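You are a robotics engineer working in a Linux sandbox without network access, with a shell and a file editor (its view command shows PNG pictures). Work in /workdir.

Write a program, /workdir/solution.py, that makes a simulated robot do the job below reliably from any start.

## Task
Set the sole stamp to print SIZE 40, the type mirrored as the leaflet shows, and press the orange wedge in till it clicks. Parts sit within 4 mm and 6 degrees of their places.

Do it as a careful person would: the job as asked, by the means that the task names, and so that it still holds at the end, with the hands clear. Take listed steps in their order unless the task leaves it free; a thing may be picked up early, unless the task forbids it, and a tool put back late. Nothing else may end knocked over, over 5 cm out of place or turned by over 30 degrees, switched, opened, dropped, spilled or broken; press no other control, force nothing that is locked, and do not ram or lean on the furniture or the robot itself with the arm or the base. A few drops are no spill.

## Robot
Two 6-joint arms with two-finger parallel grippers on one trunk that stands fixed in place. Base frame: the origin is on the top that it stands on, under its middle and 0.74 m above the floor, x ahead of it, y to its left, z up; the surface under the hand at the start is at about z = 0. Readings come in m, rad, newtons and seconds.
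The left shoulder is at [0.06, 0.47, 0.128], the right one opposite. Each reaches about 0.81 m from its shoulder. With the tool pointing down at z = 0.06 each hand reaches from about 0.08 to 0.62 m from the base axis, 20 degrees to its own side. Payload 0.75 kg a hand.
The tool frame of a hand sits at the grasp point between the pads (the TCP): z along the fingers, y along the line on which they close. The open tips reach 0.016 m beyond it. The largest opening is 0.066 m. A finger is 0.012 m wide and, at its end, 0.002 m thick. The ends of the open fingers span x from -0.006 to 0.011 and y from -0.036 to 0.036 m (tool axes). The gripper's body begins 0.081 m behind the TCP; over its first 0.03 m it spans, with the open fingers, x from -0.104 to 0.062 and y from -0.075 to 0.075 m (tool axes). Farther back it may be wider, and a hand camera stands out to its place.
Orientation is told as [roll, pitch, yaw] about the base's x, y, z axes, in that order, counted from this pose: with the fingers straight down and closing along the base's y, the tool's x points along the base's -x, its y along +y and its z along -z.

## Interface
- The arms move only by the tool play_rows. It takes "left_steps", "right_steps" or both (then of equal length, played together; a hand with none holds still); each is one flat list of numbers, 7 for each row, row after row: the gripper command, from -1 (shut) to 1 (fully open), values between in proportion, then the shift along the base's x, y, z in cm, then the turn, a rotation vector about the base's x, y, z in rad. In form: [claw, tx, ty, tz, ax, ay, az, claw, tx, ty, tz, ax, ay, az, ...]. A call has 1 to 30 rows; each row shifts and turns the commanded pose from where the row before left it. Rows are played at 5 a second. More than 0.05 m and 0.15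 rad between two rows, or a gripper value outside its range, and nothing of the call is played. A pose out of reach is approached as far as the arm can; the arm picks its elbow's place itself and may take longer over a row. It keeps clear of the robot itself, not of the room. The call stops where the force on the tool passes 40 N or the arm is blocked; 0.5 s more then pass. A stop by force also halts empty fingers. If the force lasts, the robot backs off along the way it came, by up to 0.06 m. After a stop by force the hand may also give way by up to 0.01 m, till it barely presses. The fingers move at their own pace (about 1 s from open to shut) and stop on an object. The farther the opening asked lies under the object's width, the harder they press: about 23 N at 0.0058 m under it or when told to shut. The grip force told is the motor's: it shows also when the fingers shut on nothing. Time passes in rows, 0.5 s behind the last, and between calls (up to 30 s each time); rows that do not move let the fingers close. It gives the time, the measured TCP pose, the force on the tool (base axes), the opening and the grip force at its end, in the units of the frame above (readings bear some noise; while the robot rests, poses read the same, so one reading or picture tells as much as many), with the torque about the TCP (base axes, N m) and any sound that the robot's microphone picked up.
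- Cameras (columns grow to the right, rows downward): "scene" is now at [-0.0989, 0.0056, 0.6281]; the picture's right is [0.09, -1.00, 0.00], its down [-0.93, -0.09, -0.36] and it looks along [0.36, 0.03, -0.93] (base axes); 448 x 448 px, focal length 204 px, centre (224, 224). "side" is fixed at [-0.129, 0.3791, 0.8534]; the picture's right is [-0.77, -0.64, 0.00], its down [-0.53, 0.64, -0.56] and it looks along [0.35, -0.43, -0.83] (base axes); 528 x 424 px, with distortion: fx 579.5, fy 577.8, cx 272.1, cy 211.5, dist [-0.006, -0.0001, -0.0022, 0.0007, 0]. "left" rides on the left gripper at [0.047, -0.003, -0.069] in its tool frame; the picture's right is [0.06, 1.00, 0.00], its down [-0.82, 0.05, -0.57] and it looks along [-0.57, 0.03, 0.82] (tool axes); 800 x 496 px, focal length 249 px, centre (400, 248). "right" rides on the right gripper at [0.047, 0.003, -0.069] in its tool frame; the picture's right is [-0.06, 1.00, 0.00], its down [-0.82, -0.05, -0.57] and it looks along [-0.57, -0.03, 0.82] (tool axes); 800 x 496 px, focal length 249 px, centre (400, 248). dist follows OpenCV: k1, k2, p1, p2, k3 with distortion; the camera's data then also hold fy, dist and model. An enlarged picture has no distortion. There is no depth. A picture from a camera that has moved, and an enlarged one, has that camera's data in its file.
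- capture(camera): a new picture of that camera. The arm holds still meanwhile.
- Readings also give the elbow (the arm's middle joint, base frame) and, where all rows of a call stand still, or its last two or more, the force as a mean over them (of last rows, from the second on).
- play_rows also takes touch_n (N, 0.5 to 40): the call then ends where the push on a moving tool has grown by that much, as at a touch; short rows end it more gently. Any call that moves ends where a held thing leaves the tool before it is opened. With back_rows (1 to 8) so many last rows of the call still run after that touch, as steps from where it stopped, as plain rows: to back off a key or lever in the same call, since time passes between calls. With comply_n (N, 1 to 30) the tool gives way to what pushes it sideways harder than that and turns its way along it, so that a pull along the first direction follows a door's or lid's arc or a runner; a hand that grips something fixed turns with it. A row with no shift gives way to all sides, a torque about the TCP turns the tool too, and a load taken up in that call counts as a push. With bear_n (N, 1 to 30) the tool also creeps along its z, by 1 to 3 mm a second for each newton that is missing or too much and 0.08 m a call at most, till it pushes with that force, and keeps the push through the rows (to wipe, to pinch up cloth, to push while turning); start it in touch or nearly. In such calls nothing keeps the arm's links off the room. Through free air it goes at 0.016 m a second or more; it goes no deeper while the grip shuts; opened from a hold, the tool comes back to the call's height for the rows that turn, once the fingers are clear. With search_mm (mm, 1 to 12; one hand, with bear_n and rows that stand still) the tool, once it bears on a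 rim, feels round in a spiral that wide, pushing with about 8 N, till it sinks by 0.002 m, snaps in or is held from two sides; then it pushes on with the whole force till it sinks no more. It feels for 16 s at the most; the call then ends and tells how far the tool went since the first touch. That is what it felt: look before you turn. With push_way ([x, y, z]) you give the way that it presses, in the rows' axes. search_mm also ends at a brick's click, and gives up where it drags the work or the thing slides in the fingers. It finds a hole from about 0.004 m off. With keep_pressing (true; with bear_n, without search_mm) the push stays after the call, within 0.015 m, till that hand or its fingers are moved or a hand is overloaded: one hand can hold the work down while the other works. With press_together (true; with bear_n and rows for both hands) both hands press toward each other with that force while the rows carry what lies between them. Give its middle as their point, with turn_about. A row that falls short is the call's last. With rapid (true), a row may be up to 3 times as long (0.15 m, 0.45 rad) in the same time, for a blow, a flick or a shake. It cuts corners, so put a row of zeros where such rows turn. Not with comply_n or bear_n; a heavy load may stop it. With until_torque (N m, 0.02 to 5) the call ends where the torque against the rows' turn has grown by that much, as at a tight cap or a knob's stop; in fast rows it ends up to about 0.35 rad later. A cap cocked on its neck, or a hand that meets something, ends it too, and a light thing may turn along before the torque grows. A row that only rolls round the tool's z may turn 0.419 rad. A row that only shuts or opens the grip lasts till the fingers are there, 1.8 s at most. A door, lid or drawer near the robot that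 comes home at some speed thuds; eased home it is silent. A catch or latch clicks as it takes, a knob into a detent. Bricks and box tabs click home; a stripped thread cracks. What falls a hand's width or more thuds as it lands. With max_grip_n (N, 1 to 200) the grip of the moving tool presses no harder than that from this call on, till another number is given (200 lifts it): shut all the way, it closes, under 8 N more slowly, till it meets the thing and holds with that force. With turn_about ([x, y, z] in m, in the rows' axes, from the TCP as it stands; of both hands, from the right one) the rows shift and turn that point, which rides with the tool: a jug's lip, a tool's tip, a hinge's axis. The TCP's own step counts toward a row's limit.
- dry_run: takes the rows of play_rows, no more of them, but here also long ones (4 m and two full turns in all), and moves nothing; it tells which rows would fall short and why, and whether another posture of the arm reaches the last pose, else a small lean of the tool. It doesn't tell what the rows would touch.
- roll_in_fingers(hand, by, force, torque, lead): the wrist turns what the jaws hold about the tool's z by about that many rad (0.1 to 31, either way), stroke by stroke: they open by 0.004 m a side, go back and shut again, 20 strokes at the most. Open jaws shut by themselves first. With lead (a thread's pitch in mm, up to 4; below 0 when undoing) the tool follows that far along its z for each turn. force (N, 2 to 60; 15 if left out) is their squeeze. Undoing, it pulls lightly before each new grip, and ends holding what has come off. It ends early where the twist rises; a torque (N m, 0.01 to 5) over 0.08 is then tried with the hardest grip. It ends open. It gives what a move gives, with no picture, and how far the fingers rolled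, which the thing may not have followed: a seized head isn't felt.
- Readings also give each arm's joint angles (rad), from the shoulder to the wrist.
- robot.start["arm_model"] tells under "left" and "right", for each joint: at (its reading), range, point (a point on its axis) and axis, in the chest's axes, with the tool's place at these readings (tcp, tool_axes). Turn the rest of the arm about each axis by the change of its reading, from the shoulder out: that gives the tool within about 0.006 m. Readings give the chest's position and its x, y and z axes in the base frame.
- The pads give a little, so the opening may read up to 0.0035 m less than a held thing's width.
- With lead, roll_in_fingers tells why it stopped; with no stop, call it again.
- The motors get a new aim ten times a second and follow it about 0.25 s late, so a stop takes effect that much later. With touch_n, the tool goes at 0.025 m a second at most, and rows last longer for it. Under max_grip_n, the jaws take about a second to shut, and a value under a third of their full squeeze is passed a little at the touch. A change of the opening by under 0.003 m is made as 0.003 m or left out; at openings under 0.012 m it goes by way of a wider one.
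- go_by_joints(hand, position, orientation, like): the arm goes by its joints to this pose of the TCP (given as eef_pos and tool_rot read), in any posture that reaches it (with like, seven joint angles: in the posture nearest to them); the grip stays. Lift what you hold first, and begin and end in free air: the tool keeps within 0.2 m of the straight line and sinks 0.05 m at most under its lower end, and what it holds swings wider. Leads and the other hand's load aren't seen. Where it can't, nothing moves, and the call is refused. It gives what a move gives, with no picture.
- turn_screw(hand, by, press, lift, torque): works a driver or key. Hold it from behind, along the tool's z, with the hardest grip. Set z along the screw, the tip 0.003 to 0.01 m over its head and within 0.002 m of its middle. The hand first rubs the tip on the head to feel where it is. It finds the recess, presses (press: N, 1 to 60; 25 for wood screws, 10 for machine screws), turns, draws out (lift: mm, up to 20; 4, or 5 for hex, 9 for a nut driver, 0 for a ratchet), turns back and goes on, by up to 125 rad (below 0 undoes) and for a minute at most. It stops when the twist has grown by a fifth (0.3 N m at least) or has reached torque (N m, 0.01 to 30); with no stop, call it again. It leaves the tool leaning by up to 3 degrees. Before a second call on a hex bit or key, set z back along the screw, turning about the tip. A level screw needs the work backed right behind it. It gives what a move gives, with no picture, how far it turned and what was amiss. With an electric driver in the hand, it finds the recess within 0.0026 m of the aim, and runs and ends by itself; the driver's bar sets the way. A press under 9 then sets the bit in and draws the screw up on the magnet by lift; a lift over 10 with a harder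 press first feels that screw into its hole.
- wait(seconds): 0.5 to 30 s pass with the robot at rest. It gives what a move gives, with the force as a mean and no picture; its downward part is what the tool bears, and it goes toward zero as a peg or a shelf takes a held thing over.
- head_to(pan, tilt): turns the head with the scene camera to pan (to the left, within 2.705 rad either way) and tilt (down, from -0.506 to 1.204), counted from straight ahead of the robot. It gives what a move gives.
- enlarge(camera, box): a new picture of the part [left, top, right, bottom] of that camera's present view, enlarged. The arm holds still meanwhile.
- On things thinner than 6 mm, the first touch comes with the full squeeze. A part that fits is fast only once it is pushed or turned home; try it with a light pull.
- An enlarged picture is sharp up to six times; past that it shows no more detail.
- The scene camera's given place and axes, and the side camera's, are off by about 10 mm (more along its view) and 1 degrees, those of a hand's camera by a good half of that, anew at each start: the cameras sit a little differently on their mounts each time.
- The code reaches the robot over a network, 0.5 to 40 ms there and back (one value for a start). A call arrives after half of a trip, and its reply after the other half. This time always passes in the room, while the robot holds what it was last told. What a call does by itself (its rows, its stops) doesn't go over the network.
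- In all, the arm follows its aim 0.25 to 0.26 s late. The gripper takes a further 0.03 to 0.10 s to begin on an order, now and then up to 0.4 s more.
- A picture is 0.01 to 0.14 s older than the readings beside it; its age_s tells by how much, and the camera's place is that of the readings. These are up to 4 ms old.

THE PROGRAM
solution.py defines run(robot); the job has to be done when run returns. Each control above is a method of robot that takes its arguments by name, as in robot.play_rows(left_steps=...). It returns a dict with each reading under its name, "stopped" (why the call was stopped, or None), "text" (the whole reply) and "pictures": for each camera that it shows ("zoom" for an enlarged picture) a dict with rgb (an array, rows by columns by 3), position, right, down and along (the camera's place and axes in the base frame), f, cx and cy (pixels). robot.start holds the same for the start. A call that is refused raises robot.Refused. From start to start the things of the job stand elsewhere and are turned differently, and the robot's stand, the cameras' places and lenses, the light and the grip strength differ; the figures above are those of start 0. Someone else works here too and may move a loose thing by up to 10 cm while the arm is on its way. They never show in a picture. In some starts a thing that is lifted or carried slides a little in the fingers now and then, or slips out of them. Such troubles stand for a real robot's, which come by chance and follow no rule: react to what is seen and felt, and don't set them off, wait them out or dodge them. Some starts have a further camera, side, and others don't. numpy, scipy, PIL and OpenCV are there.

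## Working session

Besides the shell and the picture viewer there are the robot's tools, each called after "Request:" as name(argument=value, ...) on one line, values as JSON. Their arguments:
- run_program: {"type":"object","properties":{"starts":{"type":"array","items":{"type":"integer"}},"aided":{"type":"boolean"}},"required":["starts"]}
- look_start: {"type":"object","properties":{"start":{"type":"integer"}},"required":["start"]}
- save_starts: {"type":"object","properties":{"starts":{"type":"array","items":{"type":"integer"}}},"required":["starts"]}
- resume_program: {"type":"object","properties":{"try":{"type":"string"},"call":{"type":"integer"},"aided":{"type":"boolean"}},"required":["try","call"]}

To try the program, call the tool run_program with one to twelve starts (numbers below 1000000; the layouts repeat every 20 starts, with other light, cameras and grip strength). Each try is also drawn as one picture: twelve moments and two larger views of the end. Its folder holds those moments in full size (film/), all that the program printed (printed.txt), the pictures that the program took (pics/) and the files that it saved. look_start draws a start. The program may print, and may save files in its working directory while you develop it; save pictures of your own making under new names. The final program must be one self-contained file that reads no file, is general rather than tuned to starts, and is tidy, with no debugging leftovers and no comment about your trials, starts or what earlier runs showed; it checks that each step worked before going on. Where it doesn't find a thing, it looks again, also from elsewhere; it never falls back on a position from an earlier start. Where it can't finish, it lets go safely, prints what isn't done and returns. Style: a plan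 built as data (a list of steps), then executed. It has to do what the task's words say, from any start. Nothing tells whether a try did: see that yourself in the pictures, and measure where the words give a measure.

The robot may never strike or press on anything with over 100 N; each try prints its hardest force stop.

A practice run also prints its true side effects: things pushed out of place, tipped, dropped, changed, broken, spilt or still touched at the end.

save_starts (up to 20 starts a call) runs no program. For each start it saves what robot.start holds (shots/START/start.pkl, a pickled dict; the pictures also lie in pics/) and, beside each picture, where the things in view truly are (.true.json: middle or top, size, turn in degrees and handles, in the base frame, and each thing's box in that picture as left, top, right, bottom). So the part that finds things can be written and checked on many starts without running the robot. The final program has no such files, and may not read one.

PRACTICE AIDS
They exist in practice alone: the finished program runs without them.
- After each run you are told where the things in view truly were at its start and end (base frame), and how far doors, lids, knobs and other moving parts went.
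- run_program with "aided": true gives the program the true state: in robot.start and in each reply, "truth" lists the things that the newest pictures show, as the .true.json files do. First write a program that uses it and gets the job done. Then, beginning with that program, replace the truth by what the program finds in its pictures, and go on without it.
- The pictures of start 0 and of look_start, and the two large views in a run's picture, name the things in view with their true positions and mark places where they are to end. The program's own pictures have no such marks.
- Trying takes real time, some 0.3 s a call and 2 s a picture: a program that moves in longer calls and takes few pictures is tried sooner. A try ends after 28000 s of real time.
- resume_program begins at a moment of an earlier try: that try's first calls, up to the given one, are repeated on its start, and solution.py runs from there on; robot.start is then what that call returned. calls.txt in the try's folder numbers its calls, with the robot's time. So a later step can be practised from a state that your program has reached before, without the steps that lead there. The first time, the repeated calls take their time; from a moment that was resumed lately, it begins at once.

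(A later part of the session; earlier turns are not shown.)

View /tmp/a.png

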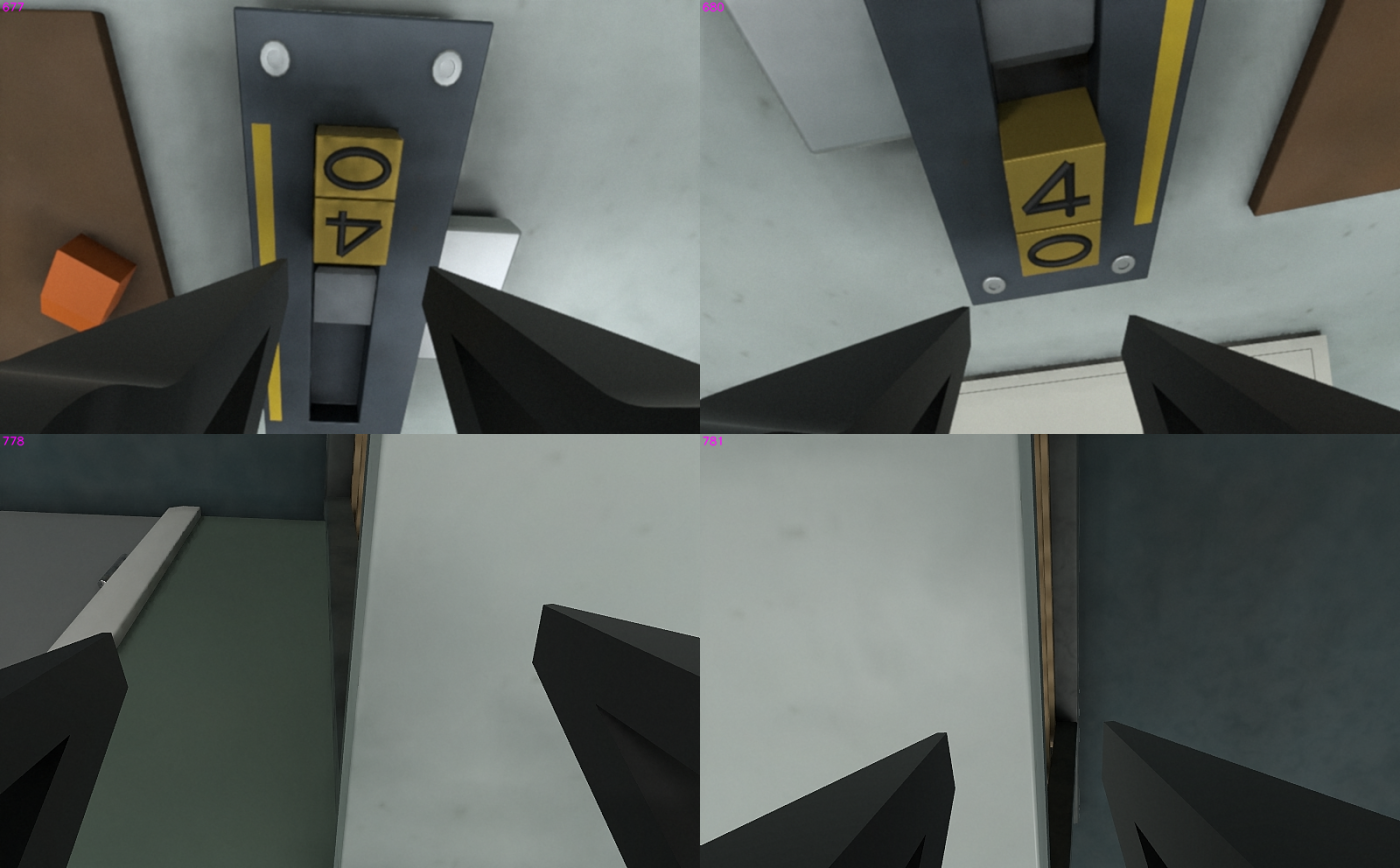

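```bash
cd /workdir && wc -l src/*.py && cat src/g_world.py
```

```text
   196 src/a_geometry.py
   198 src/b_models.py
   240 src/c_edges.py
   249 src/d_arm.py
    75 src/e_landmarks.py
   222 src/f_pieces.py
   222 src/g_world.py
   298 src/h_planner.py
   331 src/i_looking.py
   284 src/j_job.py
    56 src/k_plan.py
  2371 total


# ---------------------------------------------------------------- what is where

@dataclass(eq=False)
class Thing:
    model: object
    T: np.ndarray

    def move_to(self, T):
        self.T = T


def on_table(model, T):
    return level_pose(*T[:2, 3], model.height, heading(T))


def place_of(name):
    """Where the middle of a part belongs along the slot when the row is tight."""
    before = sum(PARTS[other].size[0] for other in ROW[:ROW.index(name)])
    return before + PARTS[name].size[0] / 2 - HOLDER.slot[0]


class Piece(Thing):
    """A loose block with all the readings that it may have; model and T are those of the likeliest."""

    def __init__(self, readings):
        super().__init__(readings[0].part, readings[0].T)
        self.readings, self.looks = readings, 0

    def move_to(self, T):
        motion = T @ inv(self.T)
        for reading in self.readings:
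            reading.T = motion @ reading.T
        self.T = T

    def score(self, part):
        return max((reading.score for reading in self.readings if reading.part is part), default=-1.0)

    def lead(self):
        """By how much its name beats any other."""
        return self.score(self.model) - max(self.score(part) for part in PARTS.values() if part is not self.model)

    def take_name(self, part):
        best = max((reading for reading in self.readings if reading.part is part), key=lambda reading: reading.score)
        self.model, self.T = part, best.T

    def take_readings(self, readings):
        """Take new readings, marking down those that the earlier ones spoke against; a tie changes nothing."""
        best = max(old.score for old in self.readings)
        for new in readings:
            earlier = [old.score for old in self.readings if old.part is new.part and alike(new.part, old.T, new.T)]
            new.score += 0.6 * max(max(earlier, default=0) - best, -0.3)
            new.score += 0.04 * (new.part is self.model and alike(new.part, self.T, new.T))
        self.readings = readings
        self.take_name(max(readings, key=lambda reading: reading.score).part)


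class World:
    CLEAR_LEAD = 0.15
    UNCALIBRATED = 30 * MM

    def __init__(self):
        self.holder = self.leaflet = None
        self.boards, self.pieces = [], []
        self.doubt = self.UNCALIBRATED

    def floor(self, points):
        """The heights of the table, the boards or the holder under these points."""
        heights = np.zeros(len(points))
        for thing in (self.holder, *self.boards):
            local = apply(inv(thing.T), points)[:, :2]
            for solid in thing.model.solids:
                over = np.all((local > solid.low[:2]) & (local < solid.high[:2]), axis=1)
                heights = np.maximum(heights, over * (thing.model.height + solid.high[2]))
        return heights

    def at_rest(self, part, T, eye):
        """A fitted pose made to agree with gravity, as far as a view from eye leaves its tilt and depth open."""
        T = steadied(T)
        rise = (self.holder.T[2, 3] - HOLDER.height) * Z * (self.floor(T[None, :3, 3])[0] > BOARD.height)
        resting = shifted(come_to_rest(part, shifted(T, -rise), eye - rise, self.floor), rise)
        return resting if norm(resting[:3, 3] - T[:3, 3]) < 0.04 * norm(T[:3, 3] - eye) else T

    def possible(self, readings, eye, piece=None):
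        """The readings brought to rest, without those that reach well into another piece."""
        others = Obstacles([Placed(TABLE, pose(p=-Z))] + [Placed(other.model, other.T, -3 * MM)
                                                          for other in self.pieces if other is not piece])
        readings = [replace(reading, T=self.at_rest(reading.part, reading.T, eye)) for reading in readings]
        return [reading for reading in readings if others.clearance([Placed(reading.part, reading.T)]) > 0]

    def obstacles(self, without=None):
        return Obstacles([Placed(TABLE, np.eye(4))]
                         + [Placed(solid, self.leaflet.T, 12 * MM + self.doubt) for solid in LEAFLET.solids]
                         + [Placed(solid, thing.T) for thing in (self.holder, *self.boards, *self.pieces)
                            if thing is not without for solid in thing.model.solids])

    def covers(self, thing):
        """The bodies near a thing that may hide parts of it."""
        near = [(piece.model, piece.T, 0.3 * MM) for piece in self.pieces
                if piece is not thing and norm(piece.T[:3, 3] - thing.T[:3, 3]) < 0.13]
        if isinstance(thing.model, Part):
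            near += [(solid, other.T, -0.8 * MM) for other in (self.holder, *self.boards)
                     if norm(other.T[:3, 3] - thing.T[:3, 3]) < 0.16 for solid in other.model.solids]
        return near

    def at_holder(self, piece):
        return self.floor(piece.T[None, :3, 3])[0] > BOARD.height

    def in_holder(self, piece):
        return inv(self.holder.T) @ piece.T

    def in_slot(self):
        return [piece for piece in self.pieces if lowest(piece.model, self.in_holder(piece)) < -3 * MM
                and np.all(np.abs(self.in_holder(piece)[:2, 3]) < HOLDER.slot[:2])]

    def seated(self, piece):
        """Whether a piece stands on the slot's floor, the right way round and near its place in the row."""
        if piece is None or piece.model.name not in ROW:
            return False
        relative, part = self.in_holder(piece), piece.model
        x, y, z = relative[:3, 3] - (place_of(part.name), 0, part.size[2] / 2 - HOLDER.slot[2])
        return (alike(part, relative, np.eye(4), 6 * DEG) and -3.5 * MM < x < 7 * MM and abs(y) < 3 * MM
                and -4.5 * MM < z < (9 * MM if part.name == "wedge" else 3.5 * MM))

    def astray(self, piece):
        return self.at_holder(piece) and not self.seated(piece)

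    def forget_neighbour(self, name):
        """Drop the piece that comes before this one in the row, so that it has to be found anew."""
        self.pieces = [piece for piece in self.pieces if (piece.model.name, name) not in itertools.pairwise(ROW)]

    def move_holder(self, T):
        """The holder takes along what stands in its slot."""
        riders = [(piece, self.in_holder(piece)) for piece in self.in_slot()]
        self.holder.T = T
        for piece, relative in riders:
            piece.move_to(self.holder.T @ relative)

    def name_pieces(self):
        """Share out the names so that no two pieces bear the same; one good reading outweighs two poor ones."""
        parts = list(PARTS.values())
        scores = np.array([[piece.score(part) for part in parts] for piece in self.pieces]).reshape(-1, len(parts))
        for row, column in zip(*linear_sum_assignment(np.exp(5 * scores), maximize=True)):
            if scores[row, column] > -1:
                self.pieces[row].take_name(parts[column])

    def piece(self, name):
        named = [piece for piece in self.pieces if piece.model.name == name]
        return max(named, key=lambda piece: piece.score(piece.model), default=None)

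    def sure_of(self, piece):
        """Whether no reading comes near that would have the piece handled otherwise."""
        taken = [other.model for other in self.pieces if other is not piece and other.lead() > self.CLEAR_LEAD]
        spins = [np.eye(4)] if upward(piece.T)[2] else [np.eye(4), pose(rot(Z * np.pi))]
        rivals = [reading.score for reading in piece.readings
                  if reading.part not in taken + [piece.model] or reading.part is piece.model
                  and not any(alike(piece.model, piece.T @ spin, reading.T) for spin in spins)]
        return piece.score(piece.model) - max([0.3, *rivals]) > self.CLEAR_LEAD


# ---------------------------------------------------------------- calibration

@dataclass
class Sighting:
    """A fit of a landmark, or of the fingers if thing is None, made with the camera assumed to be there."""

    viewer: object
    q: np.ndarray
    thing: Thing
    camera: np.ndarray
    T: np.ndarray
    weights: np.ndarray


class Calibration:
    """Finds the errors of the arms and the cameras, and the landmarks' places, that suit all sightings."""

    def __init__(self):
        self.sightings = []

    def add(self, viewer, thing, shot, fit):
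        sway = np.vstack([np.cross(np.eye(3), fit.T[:3, 3] - shot.eye).T, np.eye(3)])
        wobble = 0.004 if thing is not None and viewer.q is not None else 0.0005
        floor = np.diag(np.r_[[0.4 * MM] * 3, 0.008, 0.008, 0.002] if thing else [0.15 * MM] * 3 + [0.002] * 3) ** 2
        weights = np.linalg.inv(np.linalg.cholesky(fit.covariance + wobble ** 2 * sway @ sway.T + floor))
        self.sightings.append(Sighting(viewer, viewer.q, thing, shot.camera, fit.T, weights))

    def solve(self):
        """Update all errors and places; gives each sighting's misfit, in units of its own spread."""
        viewers = list(dict.fromkeys(seen.viewer for seen in self.sightings))
        things = list(dict.fromkeys(seen.thing for seen in self.sightings if seen.thing))
        blocks = [viewer.errors for viewer in viewers] + [(*thing.T[:2, 3], heading(thing.T)) for thing in things]
        cuts = np.cumsum([len(values) for values in blocks])[:-1]

        def unpack(x):
            values = np.split(x, cuts)
            places = [level_pose(*place[:2], thing.model.height, place[2])
                      for thing, place in zip(things, values[len(viewers):])]
            return dict(zip(viewers, values)), dict(zip(things, places))

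        def misfits(x):
            errors, places = unpack(x)
            rows = []
            for seen in self.sightings:
                own = errors[seen.viewer]
                T = places[seen.thing] if seen.thing else seen.viewer.tool(seen.q, own)
                rows.append(seen.weights @ difference(seen.camera @ inv(seen.viewer.camera(seen.q, own)) @ T, seen.T))
            return np.concatenate(rows + [errors[viewer] / viewer.ERROR_SPREAD for viewer in viewers])

        solution = least_squares(misfits, np.concatenate(blocks), method="lm", ftol=1e-3)
        errors, places = unpack(solution.x)
        for viewer in viewers:
            viewer.errors = errors[viewer]
        for thing in things:
            thing.T = places[thing]
        return np.linalg.norm(solution.fun[:6 * len(self.sightings)].reshape(-1, 6), axis=1)

    def drop_outliers(self):
        while (misfits := self.solve()).max() > 4.5:
            if self.sightings.pop(misfits.argmax()).thing is None:
                raise Trouble("the views of the landmarks and of the fingers disagree")
```

```bash
cd /workdir && cat src/i_looking.py
```

```text
# ---------------------------------------------------------------- looking

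WORK_MIDDLE = np.array([0.36, 0, 0])
WIDE_VIEW, NEAR_VIEW = 0.62, 0.21
HEAD_TURNS = ((0.0, 1.0), (0.15, 1.12), (-0.15, 0.9))
FINGER_VIEW_GAP = 43 * MM


class Observer:
    """Keeps the picture of the world up to date, moving the arms to look where that is needed."""

    def __init__(self, robot):
        self.robot = robot
        self.arms = [Arm(robot, side) for side in ("left", "right")]
        self.world = World()
        self.head = None
        self.calibrations = 0

    @staticmethod
    def parked(arm):
        return close_to(arm.T, arm.home, 0.04, 0.15)

    def park(self, arm):
        if not self.parked(arm):
            home = arm.swing(arm.q, arm.joints(arm.home))
            arm.follow(route(arm, self.world.obstacles(), arm.home) if self.world.holder else home)

    def clear_hands(self):
        for arm in self.arms:
            self.park(arm)

    def travel(self, arm, goal, piece=None, hold=None):
        for other in self.arms:
            if other is not arm:
                self.park(other)
        arm.follow(route(arm, self.world.obstacles(without=piece), goal, piece and (piece.model, hold)))

    def overview(self):
        """Find the leaflet in a wide shot; gives the shot and the fits of the holder and the boards in it."""
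        shot = self.head.look(WORK_MIDDLE, WIDE_VIEW)
        leaflet, masks = find_leaflet(shot), hues(shot)
        if leaflet.support > 0.55:
            self.world.leaflet = Thing(LEAFLET, on_table(LEAFLET, leaflet.T))
        elif not self.world.leaflet:
            raise Trouble("the leaflet is not in view")
        beside = ~shot.silhouette(LEAFLET.solids, self.world.leaflet.T)
        holders = find_slabs(shot, HOLDER, (masks["grey"] | masks["brass"]) & beside, (0.17, 0.07))
        return shot, holders[:1], find_slabs(shot, BOARD, masks["brown"] & beside, (0.18, 0.17))

    def calibrate(self):
        """Look at the fingers, the holder and the boards from several sides to learn the robot's errors."""
        world, calibration = self.world, Calibration()
        world.doubt = World.UNCALIBRATED
        self.clear_hands()
        for arm in self.arms:
            arm.errors = np.zeros_like(arm.errors)
        self.head = Head(self.robot, *HEAD_TURNS[self.calibrations % len(HEAD_TURNS)])
        self.calibrations += 1
        shot, holders, boards = self.overview()
        if not holders:
            raise Trouble("the holder is not in view")
        world.holder, world.boards = Thing(HOLDER, holders[0].T), [Thing(BOARD, fit.T) for fit in boards]
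        for thing, fit in zip((world.holder, *world.boards), holders + boards):
            calibration.add(self.head, thing, shot, fit)
        calibration.solve()
        for arm in self.arms:
            self.sight_fingers(arm, calibration)
            views = self.views_round(arm, world.holder, 3)
            for board in sorted(world.boards, key=lambda board: norm(board.T[:3, 3] - arm.shoulder))[:1]:
                views = self.views_round(arm, board, 2 if len(views) == 3 else 3)[::-1] + views
            for thing, T in views:
                self.sight_landmark(arm, thing, T, calibration)
            calibration.drop_outliers()
            if sum(seen.viewer is arm for seen in calibration.sightings) < 4:
                raise Trouble(f"the {arm.side} camera has too few views of the landmarks that agree")
        world.doubt = 0.0

    def calibrated(self):
        return not self.world.doubt

    def sight_fingers(self, arm, calibration):
        """Find an arm's fingers in its camera's picture, over other ground if the first will not do."""
        arm.open_to(FINGER_VIEW_GAP)
        for spin, least in ((0, 0.82), (0.6, 0.78), (-0.6, 0.7)):
            if spin:
                arm.glide(nudged(arm.home, np.r_[0.04, 0, 0, spin * Z]))
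            shot = arm.look(apply(arm.T, 6 * MM * Z), 3.0)
            shot.covers = []
            for farther in (0, 14, -14, 26, -24):
                start = shifted(arm.T, farther * MM * shot.camera[:3, 2])
                fit = locate(shot, Fingers(arm.gap), start, stiffness(0.012, 1.5 * DEG), 0.02, 0, 0.08, keep=5)
                if fit.support > least:
                    arm.opening = arm.WIDEST
                    calibration.add(arm, None, shot, fit)
                    calibration.solve()
                    return
        raise Trouble(f"the {arm.side} fingers were not made out")

    def views_round(self, arm, thing, count):
        """Up to so many tool poses, far apart in their roll, from which to look at a landmark."""
        obstacles = self.world.obstacles()
        for elevation in (68 * DEG, 52 * DEG):
            views = [viewpoint(arm, obstacles, thing.T[:3, 3], bearing, elevation, 0.24)
                     for bearing in np.arange(0, 360, 20) * DEG]
            views = [T for T in views if T is not None and abs(arm.joints(T)[5]) < 2.3]
            if len(views) >= count:
                break
        views.sort(key=lambda T: arm.joints(T)[5])
        picks = np.linspace(0, len(views) - 1, min(count, len(views))).round().astype(int)
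        return [(thing, views[k]) for k in picks]

    def sight_landmark(self, arm, thing, T, calibration):
        self.travel(arm, T)
        shot = arm.look(thing.T[:3, 3], 1.7)
        fit = locate(shot, thing.model, thing.T, stiffness(0.03, 4 * DEG), 0.04, 6 * DEG, 0.08, keep=4)
        if fit.support > 0.55 and fit.seen > 0.5:
            calibration.add(arm, thing, shot, fit)
            calibration.solve()

    def survey(self):
        """Bring the landmarks up to date, forget the pieces that have gone and read the new ones."""
        world = self.world
        self.clear_hands()
        shot, holders, boards = self.overview()
        kept = refine(shot, HOLDER, world.holder.T, LEVEL_PRIOR, (5, 4, 3, 2, 2), world.covers(world.holder))
        holder = max([kept, *holders], key=lambda fit: fit.support + 0.1 * (fit is kept))
        if holder.support > 0.5 and not close_to(on_table(HOLDER, holder.T), world.holder.T, 5 * MM, 2 * DEG):
            world.move_holder(on_table(HOLDER, holder.T))
        for board in world.boards:
            for fit in sorted(boards, key=lambda fit: norm(fit.T[:2, 3] - board.T[:2, 3]))[:1]:
                if 4 * MM < norm(fit.T[:2, 3] - board.T[:2, 3]) < 0.15:
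                    board.T = on_table(BOARD, fit.T)
        masks = piece_masks(shot, WORK_MIDDLE)
        world.pieces = [piece for piece in world.pieces if world.seated(piece) or seems_there(shot, masks, piece)]
        points = np.array([point for _, _, point in self.blobs(shot, 0)]).reshape(-1, 3)
        while len(points):
            first = points[np.argmin(points[:, 1])]
            near = np.abs(points - first - (0, 0.09, 0))[:, 1] < 0.1
            near &= points[:, 0] < points[near, 0].min() + 0.22
            self.scan(self.head.look((points[near].min(axis=0) + points[near].max(axis=0)) / 2, NEAR_VIEW))
            points = points[~near]

    def blobs(self, shot, border):
        """The kind, votes and place of each blob that no known thing accounts for, as the reading goes on."""
        world = self.world
        middle = shot.on_level(shot.size / 2, 0)
        masks = piece_masks(shot, middle)
        masks["brass"] &= ~shot.silhouette([HOLDER.strip], world.holder.T, 2 * MM)
        masks["grey"] = specks(masks["grey"] & ~shot.silhouette(HOLDER.solids, world.holder.T, 3 * MM),
                               (45 * MM * shot.scale_at(middle)) ** 2)
        screens = [(solid, world.leaflet.T, 0.01) for solid in LEAFLET.solids]
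        for kind, mask in masks.items():
            passed = np.zeros(mask.shape, np.uint8)
            while kind == "brass" or not world.piece(KINDS[kind][0].name):
                known = np.zeros_like(mask)
                for piece in world.pieces:
                    known |= shot.silhouette([piece.model], piece.T, 2 * MM)
                point = thickest(shot, mask & ~known & (passed == 0))
                if point is None:
                    break
                pixel, scale = shot.project(point), shot.scale_at(point)
                cv2.circle(passed, [int(v) for v in pixel], int(11 * MM * scale) + 1, 1, -1)
                if (0 < point[0] < 0.6 and abs(point[1]) < 0.58 and shot.inside(pixel, border * scale)
                        and shot.shows(point[None], screens)[0]):
                    yield kind, np.where(known, 0, 2 * mask - 1).astype(np.float32), point

    def scan(self, shot):
        """Add the pieces that a shot shows and that are not known yet."""
        for kind, votes, point in self.blobs(shot, 18 * MM):
            others = self.world.covers(Thing(KINDS[kind][0], pose(p=point)))
            readings = self.world.possible(read_blob(shot, kind, votes, point, self.world.floor, others), shot.eye)
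            if readings and readings[0].score > (0.6 if kind == "grey" else 0.35):
                self.world.pieces.append(Piece(readings))
        self.world.name_pieces()

    def search(self, name):
        """Look over the table, with the head's camera and then with the hands', till a part shows up."""
        self.survey()
        for piece in sorted(self.world.pieces, key=lambda piece: piece.score(piece.model))[:2]:
            if not self.world.piece(name) and piece.score(piece.model) < 0.7:
                self.inspect(piece)
        places = [np.array([x, y, 0]) for y in (0.1, -0.1, 0.3, -0.3, 0.5, -0.5) for x in (0.36, 0.14)]
        for place in places:
            if not self.world.piece(name):
                self.scan(self.head.look(place, NEAR_VIEW))
        for place, bearings in itertools.product(places, ((0, 60, -60, 120), (180, -120, 90, -90))):
            view = None if self.world.piece(name) else self.find_view(place, np.array(bearings) * DEG, 65 * DEG, 0.25)
            if view:
                self.travel(*view)
                self.scan(view[0].look(place, 1.5))
        if not self.world.piece(name):
            raise Trouble(f"the {name} is nowhere to be seen")

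    def find_view(self, point, bearings, elevation, distance):
        """An arm and a tool pose from which its camera sees a point from the first bearing that can be had."""
        obstacles = self.world.obstacles()
        nearest_first = sorted(self.arms, key=lambda arm: norm(arm.shoulder - point))
        for bearing, arm in itertools.product(bearings, nearest_first):
            T = viewpoint(arm, obstacles, point, bearing, elevation, distance)
            if T is not None:
                return arm, T
        return None

    def look_at_holder(self, point, elevation, distance, zoom):
        """A shot from over a point on the holder, to which the holder is then refitted."""
        bearings = heading(self.world.holder.T) + np.array([90, -90, 65, -65, 115, -115, 0, 180]) * DEG
        view = self.find_view(point, bearings, elevation, distance)
        if not view:
            raise Trouble("no hand can look over the holder")
        view[0].opening = Arm.WIDEST
        self.travel(*view)
        shot = view[0].look(point, zoom)
        self.refit_holder(shot)
        return shot

    def fallen(self, point):
        """The outline of what lies on the holder besides the known pieces, as seen from straight over a point.

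        The grey spacer shows there only by being less blue than the holder.
        """
        world, shot = self.world, self.look_at_holder(point, 88 * DEG, 0.15, 1.6)
        scale, free = shot.scale_at(point), ~shot.silhouette([HOLDER.strip], world.holder.T, 1.5 * MM)
        for solid, T, _ in shot.covers + [(piece.model, piece.T, 0) for piece in world.pieces]:
            free &= ~shot.silhouette([solid], T, 1 * MM)
        top, near = (free & shot.silhouette([HOLDER.plain_top], world.holder.T, grow) for grow in (0, 20 * MM))
        masks = piece_masks(shot, point)
        blue = cv2.GaussianBlur(shot.log[..., 2] - shot.log[..., 0], (0, 0), 0.7 * MM * scale)
        grey = top & (blue < np.median(blue[top]) - 0.05) & (world.piece("spacer") is None)
        for mask in (near & (masks["brass"] | masks["orange"]), grey):
            blobs = morph(mask, cv2.MORPH_OPEN, 7 * MM * scale).astype(np.uint8)
            contours = cv2.findContours(blobs, cv2.RETR_EXTERNAL, cv2.CHAIN_APPROX_NONE)[0]
            if contours:
                return shot.on_level(max(contours, key=cv2.contourArea)[:, 0], world.holder.T[2, 3] + 8 * MM)
        return None

    def inspect(self, piece):
        """Take a close look at a doubtful piece; a type that lies is looked in the face."""
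        lying = not upward(piece.T)[2]
        face = np.arctan2(piece.T[1, 2], piece.T[0, 2]) if lying else heading(piece.T)
        bearings = face + (np.array([0, 25, -25, 50, -50, 180, 140, -140, 90, -90]) + 20 * piece.looks) * DEG
        piece.looks += 1
        elevation, distance = (48 * DEG, 0.17) if lying and len(piece.model.strokes) else (62 * DEG, 0.15)
        view = self.find_view(piece.T[:3, 3], bearings, elevation, distance)
        if view:
            view[0].opening = Arm.WIDEST
            self.travel(*view)
            self.examine(view[0], piece)

    def refit_holder(self, shot):
        """Take the holder's pose as this shot has it, so that what the hand does next agrees with the shot.

        A shift counts against a fit, since a view along the slot may show neither end.
        """
        T, others = self.world.holder.T, self.world.covers(self.world.holder)
        prior = stiffness((0.01, 0.01, 3 * MM), (0.5 * DEG, 0.5 * DEG, 3 * DEG))
        step = 2.5 * MM * shot.scale_at(T[:3, 3])
        fits = [refine(shot, HOLDER, T, prior, (step, step, 0.6 * step, 3, 2), others)]
        fits += [locate(shot, HOLDER, T, prior, radius, 0, 0, others) for radius in (3 * MM, 12 * MM)]
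        fit = max(fits, key=lambda fit: fit.support - 0.02 * norm(fit.T[:3, 3] - T[:3, 3]) / MM)
        if fit.support < 0.5:
            raise Trouble("the holder is not where it was")
        self.world.move_holder(fit.T)

    def examine(self, arm, piece):
        """Read a piece, and refit its neighbours, from where the hand is."""
        world = self.world
        shot = arm.look(piece.T[:3, 3], 1.8 if world.at_holder(piece) else 2.5)
        if world.at_holder(piece):
            self.refit_holder(shot)
        if not world.seated(piece) or self.belies(shot, piece):
            self.reread(shot, piece)
        for other in world.pieces:
            if other is not piece and norm(other.T[:3, 3] - piece.T[:3, 3]) < 0.06:
                self.belies(shot, other)
        self.scan(shot)

    def belies(self, shot, piece):
        """Refit a piece close to where it is thought to be; tells whether the shot speaks against that."""
        part, others = piece.model, self.world.covers(piece)
        outline = Outline(shot, part, piece.T, others)
        if len(outline.points) < 0.3 * outline.expected:
            return False
        step = 2.5 * MM * shot.scale_at(piece.T[:3, 3])
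        fit = refine(shot, part, piece.T, rest_prior(), (step, step, 0.6 * step, 3, 2), others)
        best = polished(shot, judged(shot, part, fit, others), others, piece.T)
        if best.score < (0.55 if kind_of(part) == "grey" else 0.38):
            return True
        for reading in self.world.possible([best], shot.eye, piece):
            piece.move_to(reading.T)
        return False

    def reread(self, shot, piece):
        """Read a piece anew near where it is thought to be; if it is not there, forget it."""
        world, kind = self.world, kind_of(piece.model)
        others, prior = world.covers(piece), rest_prior(12 * DEG if lean(piece.T) > 5 * DEG else 1.5 * DEG)
        radius = 5 * MM if world.at_holder(piece) else 12 * MM
        fit = locate(shot, piece.model, piece.T, prior, radius, 8 * DEG, 0, others)
        readings = read_box(shot, kind, piece.model.size, fit.T, prior, others) if fit.support > 0.3 else []
        if not readings or readings[0].score < 0.5:
            votes = 2 * piece_masks(shot, piece.T[:3, 3])[kind].astype(np.float32) - 1
            for solid, T, _ in others:
                votes[shot.silhouette([solid], T) & isinstance(solid, Part)] = 0
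            readings += read_blob(shot, kind, votes, piece.T[:3, 3], world.floor, others)
        readings = world.possible(readings, shot.eye, piece)
        if max((reading.score for reading in readings), default=0) < 0.3:
            world.pieces.remove(piece)
            raise Trouble(f"the {piece.model.name} is not where it was")
        piece.take_readings(readings)

    @staticmethod
    def refit_load(shot, tool, part, hold):
        """The hold as a shot shows it; a part often slides between the pads, but seldom swivels."""
        def prior(swivel):
            spread = stiffness((4 * MM, 0.6 * MM, 3 * MM), (1 * DEG, swivel, 1 * DEG))
            return spread @ np.kron(np.eye(2), tool[:3, :3].T)

        def best_of(fits):
            return max((judged(shot, part, fit) for fit in fits), key=lambda reading: reading.score)

        held, pivot, firm, loose = tool @ inv(hold), tool @ pose(p=FINGERTIP), prior(2 * DEG), prior(8 * DEG)
        best = best_of([refine(shot, part, held, firm), locate(shot, part, held, firm, 6 * MM, 0, 0)])
        if best.score < 0.5:
            starts = [pivot @ pose(turn(1, swivel * DEG)) @ inv(pivot) @ held
                      for swivel in (0, 15, -15, 30, -30, 50, -50)]
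            swivelled = best_of(locate(shot, part, start, loose, 6 * MM, 0, 0) for start in starts)
            best = swivelled if swivelled.score > best.score + 0.33 else best
        if best.score < 0.25:
            raise Trouble(f"the {part.name} was not made out between the fingers")
        return inv(best.T) @ tool
```

```bash
cd /workdir && cat src/j_job.py src/k_plan.py
```

```text
# ---------------------------------------------------------------- the job

TOUCH, MOST_PUSH = 6.0, 28.0


@dataclass
class Load:
    """A piece in a hand: the tool's pose in the piece's frame, and one at which it can safely be let go."""

    piece: Piece
    grip: Grip
    hold: np.ndarray
    safe_place: np.ndarray


class Job(Observer):
    def __init__(self, robot):
        super().__init__(robot)
        self.load = None
        self.checked = self.presses = 0
        self.move_failed = False
        self.failed_grips = {}

    def find(self, name):
        """The piece of this name, after as many close looks as it takes to be sure of it."""
        for _ in range(8):
            if not self.world.piece(name):
                self.search(name)
            piece = self.world.piece(name)
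            if self.settled(piece):
                break
            self.inspect(piece)
        return piece

    def settled(self, piece):
        """Whether more looks at a piece are not worth while."""
        return self.world.sure_of(piece) or piece.looks >= 3

    def is_set(self, name):
        piece = self.world.piece(name)
        return self.world.seated(piece) and self.settled(piece)

    def locked(self):
        """Whether a click was heard since the type was found to be right."""
        return self.checked >= len(TYPE) and any(arm.clicks for arm in self.arms)

    def move_part(self, name):
        """Bring a part one grip nearer to its place."""
        self.move_failed = True
        piece = self.find(name)
        if not self.is_set(name):
            failed = self.failed_grips.setdefault(name, [])
            grip = Planner(self.world, self.arms, piece, failed).next_grip()
            failed.append(piece.T @ grip.hold)
            if self.approach(piece, grip) and not self.is_set(name):
                self.pick_up(piece, grip)
                (self.insert if grip.into_slot else self.set_down)(piece, grip)
                failed.clear()
        self.move_failed = False

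    def approach(self, piece, grip):
        """Hover over a piece and read it again; tells whether the grip still suits it."""
        arm, part, before = grip.arm, piece.model, piece.T
        load = (part, grip.hold)

        def free():
            return room(arm, self.world.obstacles(without=piece), piece.T @ grip.hold, [grip.opening], load, 0.0)

        planned = free()
        arm.opening = grip.opening
        self.travel(arm, raised(piece.T @ grip.hold))
        self.examine(arm, piece)
        return (piece.model is part and close_to(piece.T, before, 15 * MM, 20 * DEG)
                and free() > min(planned, LEAST_ROOM) - 0.7 * MM)

    def pick_up(self, piece, grip):
        arm, goal = grip.arm, piece.T @ grip.hold
        top = apply(piece.T, piece.model.corners)[:, 2].max()
        arm.settle(raised(goal, height=top + 7 * MM), 1.2 * MM, 3 * MM)
        arm.glide(goal, 4 * MM, free=False)
        if arm.miss(goal)[2] < 6 * MM or arm.force[2] < TOUCH:
            arm.settle(goal, 1.5 * MM, tries=2)
        if arm.miss(goal)[2] > 4.5 * MM:
            raise Trouble(f"the fingers met something on their way down to the {piece.model.name}")
        inside = inv(arm.T) @ piece.T
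        closing = inside[:3, :3] @ grip.hold[:3, 1]
        hold = inv(pose(turn_onto(closing, Y) @ inside[:3, :3], inside[:3, 3] * (1, 0, 1)))
        self.load = Load(piece, grip, hold, arm.T)
        self.checked = min(self.checked, ROW.index(piece.model.name))
        arm.open_to(0.0, grip.width)
        arm.glide(raised(goal, (piece.model, hold)))

    def look_at_load(self, zoom):
        """Refit the carried piece in a new shot; gives the shot and the hold."""
        load, arm = self.load, self.load.grip.arm
        shot = arm.look(apply(arm.T @ inv(load.hold), (0, 0, 0)), zoom)
        load.hold = self.refit_load(shot, arm.T, load.piece.model, load.hold)
        load.piece.move_to(arm.T @ inv(load.hold))
        return shot, load.hold

    def make_sure_of_room(self, goal, least):
        arm, piece = self.load.grip.arm, self.load.piece
        if room(arm, self.world.obstacles(without=piece), goal, [arm.gap], spare=-0.03) < least:
            raise Trouble(f"the {piece.model.name} has slid too far in the fingers")

    def release(self, opening, resting):
        """Open the fingers, leaving the piece at that pose, and draw the hand up."""
        arm, piece = self.load.grip.arm, self.load.piece
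        arm.open_to(opening)
        self.load = None
        piece.move_to(resting)
        arm.glide(raised(arm.T, height=CRUISE + 8 * MM))

    def set_down(self, piece, grip):
        arm, hold = grip.arm, self.load.hold
        self.travel(arm, raised(grip.target @ hold, (piece.model, hold)), piece, hold)
        _, hold = self.look_at_load(2.5)
        goal = grip.target @ hold
        self.make_sure_of_room(goal, 0.0)
        arm.settle(shifted(goal, 8 * MM * Z), 3 * MM, 2 * MM)
        arm.glide(shifted(goal, -2 * MM * Z), 3 * MM, free=False)
        piece.looks = 0
        self.release(grip.opening, shifted(grip.target, arm.miss(goal)[:3] * (1, 1, 0)))

    def insert(self, piece, grip):
        world, arm, hold, name, size = self.world, grip.arm, self.load.hold, piece.model.name, piece.model.size
        low, high = free_span(world, piece)
        entry = low + size[0] / 2 + np.clip((high - low - size[0]) / 2, 0, ENTRY_GAP)
        spin = np.pi * round(heading(inv(world.holder.T) @ grip.target) / np.pi)

        def slot_pose(x, foot):
            """The piece's pose with its middle at x and its foot so high over the slot's mouth."""
            return world.holder.T @ level_pose(x, 0, foot + size[2] / 2, spin)

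        def reached():
            return (inv(world.holder.T) @ arm.T @ inv(hold))[0, 3]

        self.travel(arm, raised(slot_pose(entry, 0) @ hold, (piece.model, hold)), piece, hold)
        down = SEAT_LIFT - HOLDER.slot[2]
        for _ in range(4):
            for sideways, least_room in ((3 * MM, -2.5 * MM), (1.1 * MM, -1 * MM)):
                shot, hold = self.look_at_load(1.6)
                self.refit_holder(shot)
                goal = slot_pose(entry, down) @ hold
                self.make_sure_of_room(goal, least_room)
                arm.settle(slot_pose(entry, 5 * MM) @ hold, sideways, 2.5 * MM, 4)
            arm.glide(goal, 3 * MM, free=False)
            if arm.miss(goal)[2] < 6 * MM:
                break
            arm.glide(raised(goal, (piece.model, hold)))
        else:
            world.forget_neighbour(name)
            raise Trouble(f"the {name} does not enter the slot")
        if name != "wedge":
            arm.settle(goal, 3 * MM, tries=2)
            arm.glide(slot_pose(place_of(name) - 2 * MM, down) @ hold, 2 * MM, free=False)
            # Let go while it hangs and presses on its neighbour, a thin piece would spring back and topple.
            arm.glide(slot_pose(reached() + 1 * MM, -HOLDER.slot[2] - 0.5 * MM) @ hold, 2 * MM, free=False)
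        self.release(size[1] + 10 * MM, slot_pose(max(reached(), place_of(name)), -HOLDER.slot[2]))
        self.examine(arm, piece)

    def holder_suspect(self):
        """Whether a failed move has left a part missing, or lying on the holder and not in its place."""
        return self.move_failed and not self.locked() and any(
            piece is None or self.world.astray(piece) for piece in map(self.world.piece, ROW))

    def clear_holder(self):
        """Take off what has fallen onto the holder; where it lies down in the slot, its neighbour goes first."""
        world, self.move_failed = self.world, False
        world.pieces = [piece for piece in world.pieces if not world.astray(piece)]
        outline = self.fallen(world.holder.T[:3, 3])
        outline = None if outline is None else self.fallen(outline.mean(axis=0))
        if outline is not None:
            along, across, _ = apply(inv(world.holder.T), outline).T
            near = [piece for piece in world.in_slot()
                    if np.abs(along - world.in_holder(piece)[0, 3]).min() < piece.model.size[0] / 2 + 16 * MM]
            if near and np.abs(across).max() < HOLDER.slot[1] + 3 * MM:
                self.set_aside(near[0])
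            else:
                self.pinch_off(outline)
        self.survey()

    def set_aside(self, piece):
        grip = Planner(self.world, self.arms, piece).first_of(2, piece.T, -1.2 * MM)
        if not grip or not self.approach(piece, grip):
            raise Trouble(f"no way to take the {piece.model.name} out again")
        self.pick_up(piece, grip)
        self.set_down(piece, grip)
        self.move_failed = True

    def pinch_off(self, outline):
        """Grip whatever has this outline as it comes, and let it down on the table."""
        world = self.world
        part = PARTS[next(name for name in ROW if not world.seated(world.piece(name)))]
        height = world.holder.T[2, 3] - HOLDER.slot[2] + part.size[2] / 2
        piece = Piece([Reading(part, level_pose(*outline.mean(axis=0)[:2], height, heading(world.holder.T)), 0)])
        failed = self.failed_grips.setdefault("fallen", [])
        grip = Planner(world, self.arms, piece, failed).blind_grip(outline)
        arm, goal = grip.arm, piece.T @ grip.hold
        failed.append(goal)
        arm.opening = grip.opening
        self.travel(arm, raised(goal))
        arm.settle(raised(goal, height=CRUISE - 6 * MM), 1.2 * MM, 3 * MM)
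        arm.glide(goal, 4 * MM, free=False)
        hold = inv(piece.T) @ arm.T
        world.pieces.append(piece)
        self.load = Load(piece, grip, hold, grip.target @ hold)
        self.let_go()

    def check_row(self, names):
        """Read these parts of the row anew, in a view from over the holder."""
        pieces = [self.world.piece(name) for name in names]
        shot = self.look_at_holder(self.world.holder.T[:3, 3], 72 * DEG, 0.17, 2.2)
        for piece in [piece for piece in pieces if piece and self.belies(shot, piece)]:
            self.inspect(piece)
        if not all(map(self.is_set, names)):
            raise Trouble("the row is not as it should be")
        if not self.locked():
            for arm in self.arms:
                arm.clicks = 0
        self.checked = len(names)

    def press_wedge(self):
        """Push on the wedge, harder and harder, till it clicks; the fingertips stand apart to keep it upright."""
        wedge = self.world.piece("wedge")
        holds = pressing_holds(self.world, self.arms, wedge)
        arm, hold = holds[self.presses % len(holds)]
        self.presses += 1
        arm.opening = 36 * MM
        self.travel(arm, raised(wedge.T @ hold, height=CRUISE + 8 * MM))
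        self.examine(arm, wedge)
        if self.is_set("wedge"):
            arm.open_to(PRESS_GAP)
            top = levelled(wedge.T) @ hold
            arm.settle(shifted(top, 6 * MM * Z), 1 * MM, 2 * MM)
            arm.glide(shifted(top, 0.5 * MM * Z), 2 * MM, free=False)
            touch = arm.T
            for _ in range(9):
                if self.locked() or arm.force[2] > MOST_PUSH or norm(arm.miss(touch)[:2]) > 2.5 * MM:
                    break
                arm.push(4.0)
            arm.glide(raised(arm.T, height=CRUISE + 8 * MM), 3 * MM)

    def hands_clear(self):
        return self.load is None and all(map(self.parked, self.arms))

    def recover(self):
        """After a trouble: get the hands free, and look at everything again."""
        if not self.locked():
            self.checked = 0
        self.let_go()
        if self.calibrated():
            self.survey()

    def let_go(self):
        """Put back what is still in the fingers, and draw the hands up."""
        for arm in self.arms:
            arm.held_width = None
            if not arm.aim_known:
                arm.back_off(CRUISE)
        if self.load:
            self.put_back(self.load)
        for arm in self.arms:
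            if apply(arm.T, FINGERTIP)[2] < CRUISE - 5 * MM:
                arm.glide(raised(arm.T))

    def put_back(self, load):
        """Lower a piece at its safe place or, if no way leads there, where it is; then forget it."""
        arm, piece, goal = load.grip.arm, load.piece, load.safe_place
        arm.open_to(0.0)
        holding, there = arm.gap > 5 * MM, norm(arm.miss(goal)[:3]) < 6 * MM
        if holding and not there:
            try:
                self.travel(arm, raised(goal, (piece.model, load.hold)), piece, load.hold)
            except NoWay:
                corners = apply(arm.T @ inv(load.hold), piece.model.corners)
                goal = shifted(arm.T, Z * (self.world.floor(corners) - corners[:, 2]).max())
            arm.glide(shifted(goal, 2 * MM * Z), 4 * MM, free=False)
        if holding or there:
            arm.open_to(max(load.grip.opening, arm.gap + 6 * MM))
        self.load = None
        self.world.pieces.remove(piece)


# ---------------------------------------------------------------- the plan

@dataclass(eq=False)
class Step:
    """act(job) makes one attempt, and done(job) tells whether the aim holds; a troubled attempt counts twice."""

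    aim: str
    act: object
    done: object
    attempts: int = 8


def setting(name):
    return Step(f"set the {name} into the holder", lambda job: job.move_part(name),
                lambda job: job.locked() or job.is_set(name), 30)


PLAN = [
    Step("calibrate the cameras and arms", Job.calibrate, Job.calibrated),
    Step("take a fallen part off the holder", Job.clear_holder, lambda job: not job.holder_suspect(), 16),
    *map(setting, TYPE),
    Step("check the type", lambda job: job.check_row(TYPE), lambda job: job.checked >= len(TYPE), 12),
    setting("wedge"),
    Step("press the wedge in till it clicks", Job.press_wedge, Job.locked),
    Step("check the locked row", lambda job: job.check_row(ROW), lambda job: job.checked == len(ROW), 4),
    Step("take the hands clear", Job.clear_hands, Job.hands_clear),
]


def attempt(job, action):
    """Carry out an action; tells whether it went without trouble."""
    try:
        action(job)
    except (Trouble, job.robot.Refused) as trouble:
        print("Trouble:", trouble)
        return False
    return True


def run(robot):
    """Work on the first step whose aim does not hold, till all do or that step's attempts are used up."""
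    job = Job(robot)
    left = {step: step.attempts for step in PLAN}
    while (step := next((step for step in PLAN if not step.done(job)), None)) and left[step] > 0:
        left[step] -= 1
        if not attempt(job, step.act):
            left[step] -= 1
            any(attempt(job, Job.recover) for _ in range(3))
    if step:
        attempt(job, Job.let_go)
        attempt(job, Job.clear_hands)
        print("Not done:", "; ".join(step.aim for step in PLAN if not step.done(job)))
    else:
        print("Done: the type is set and the wedge has clicked in.")
```

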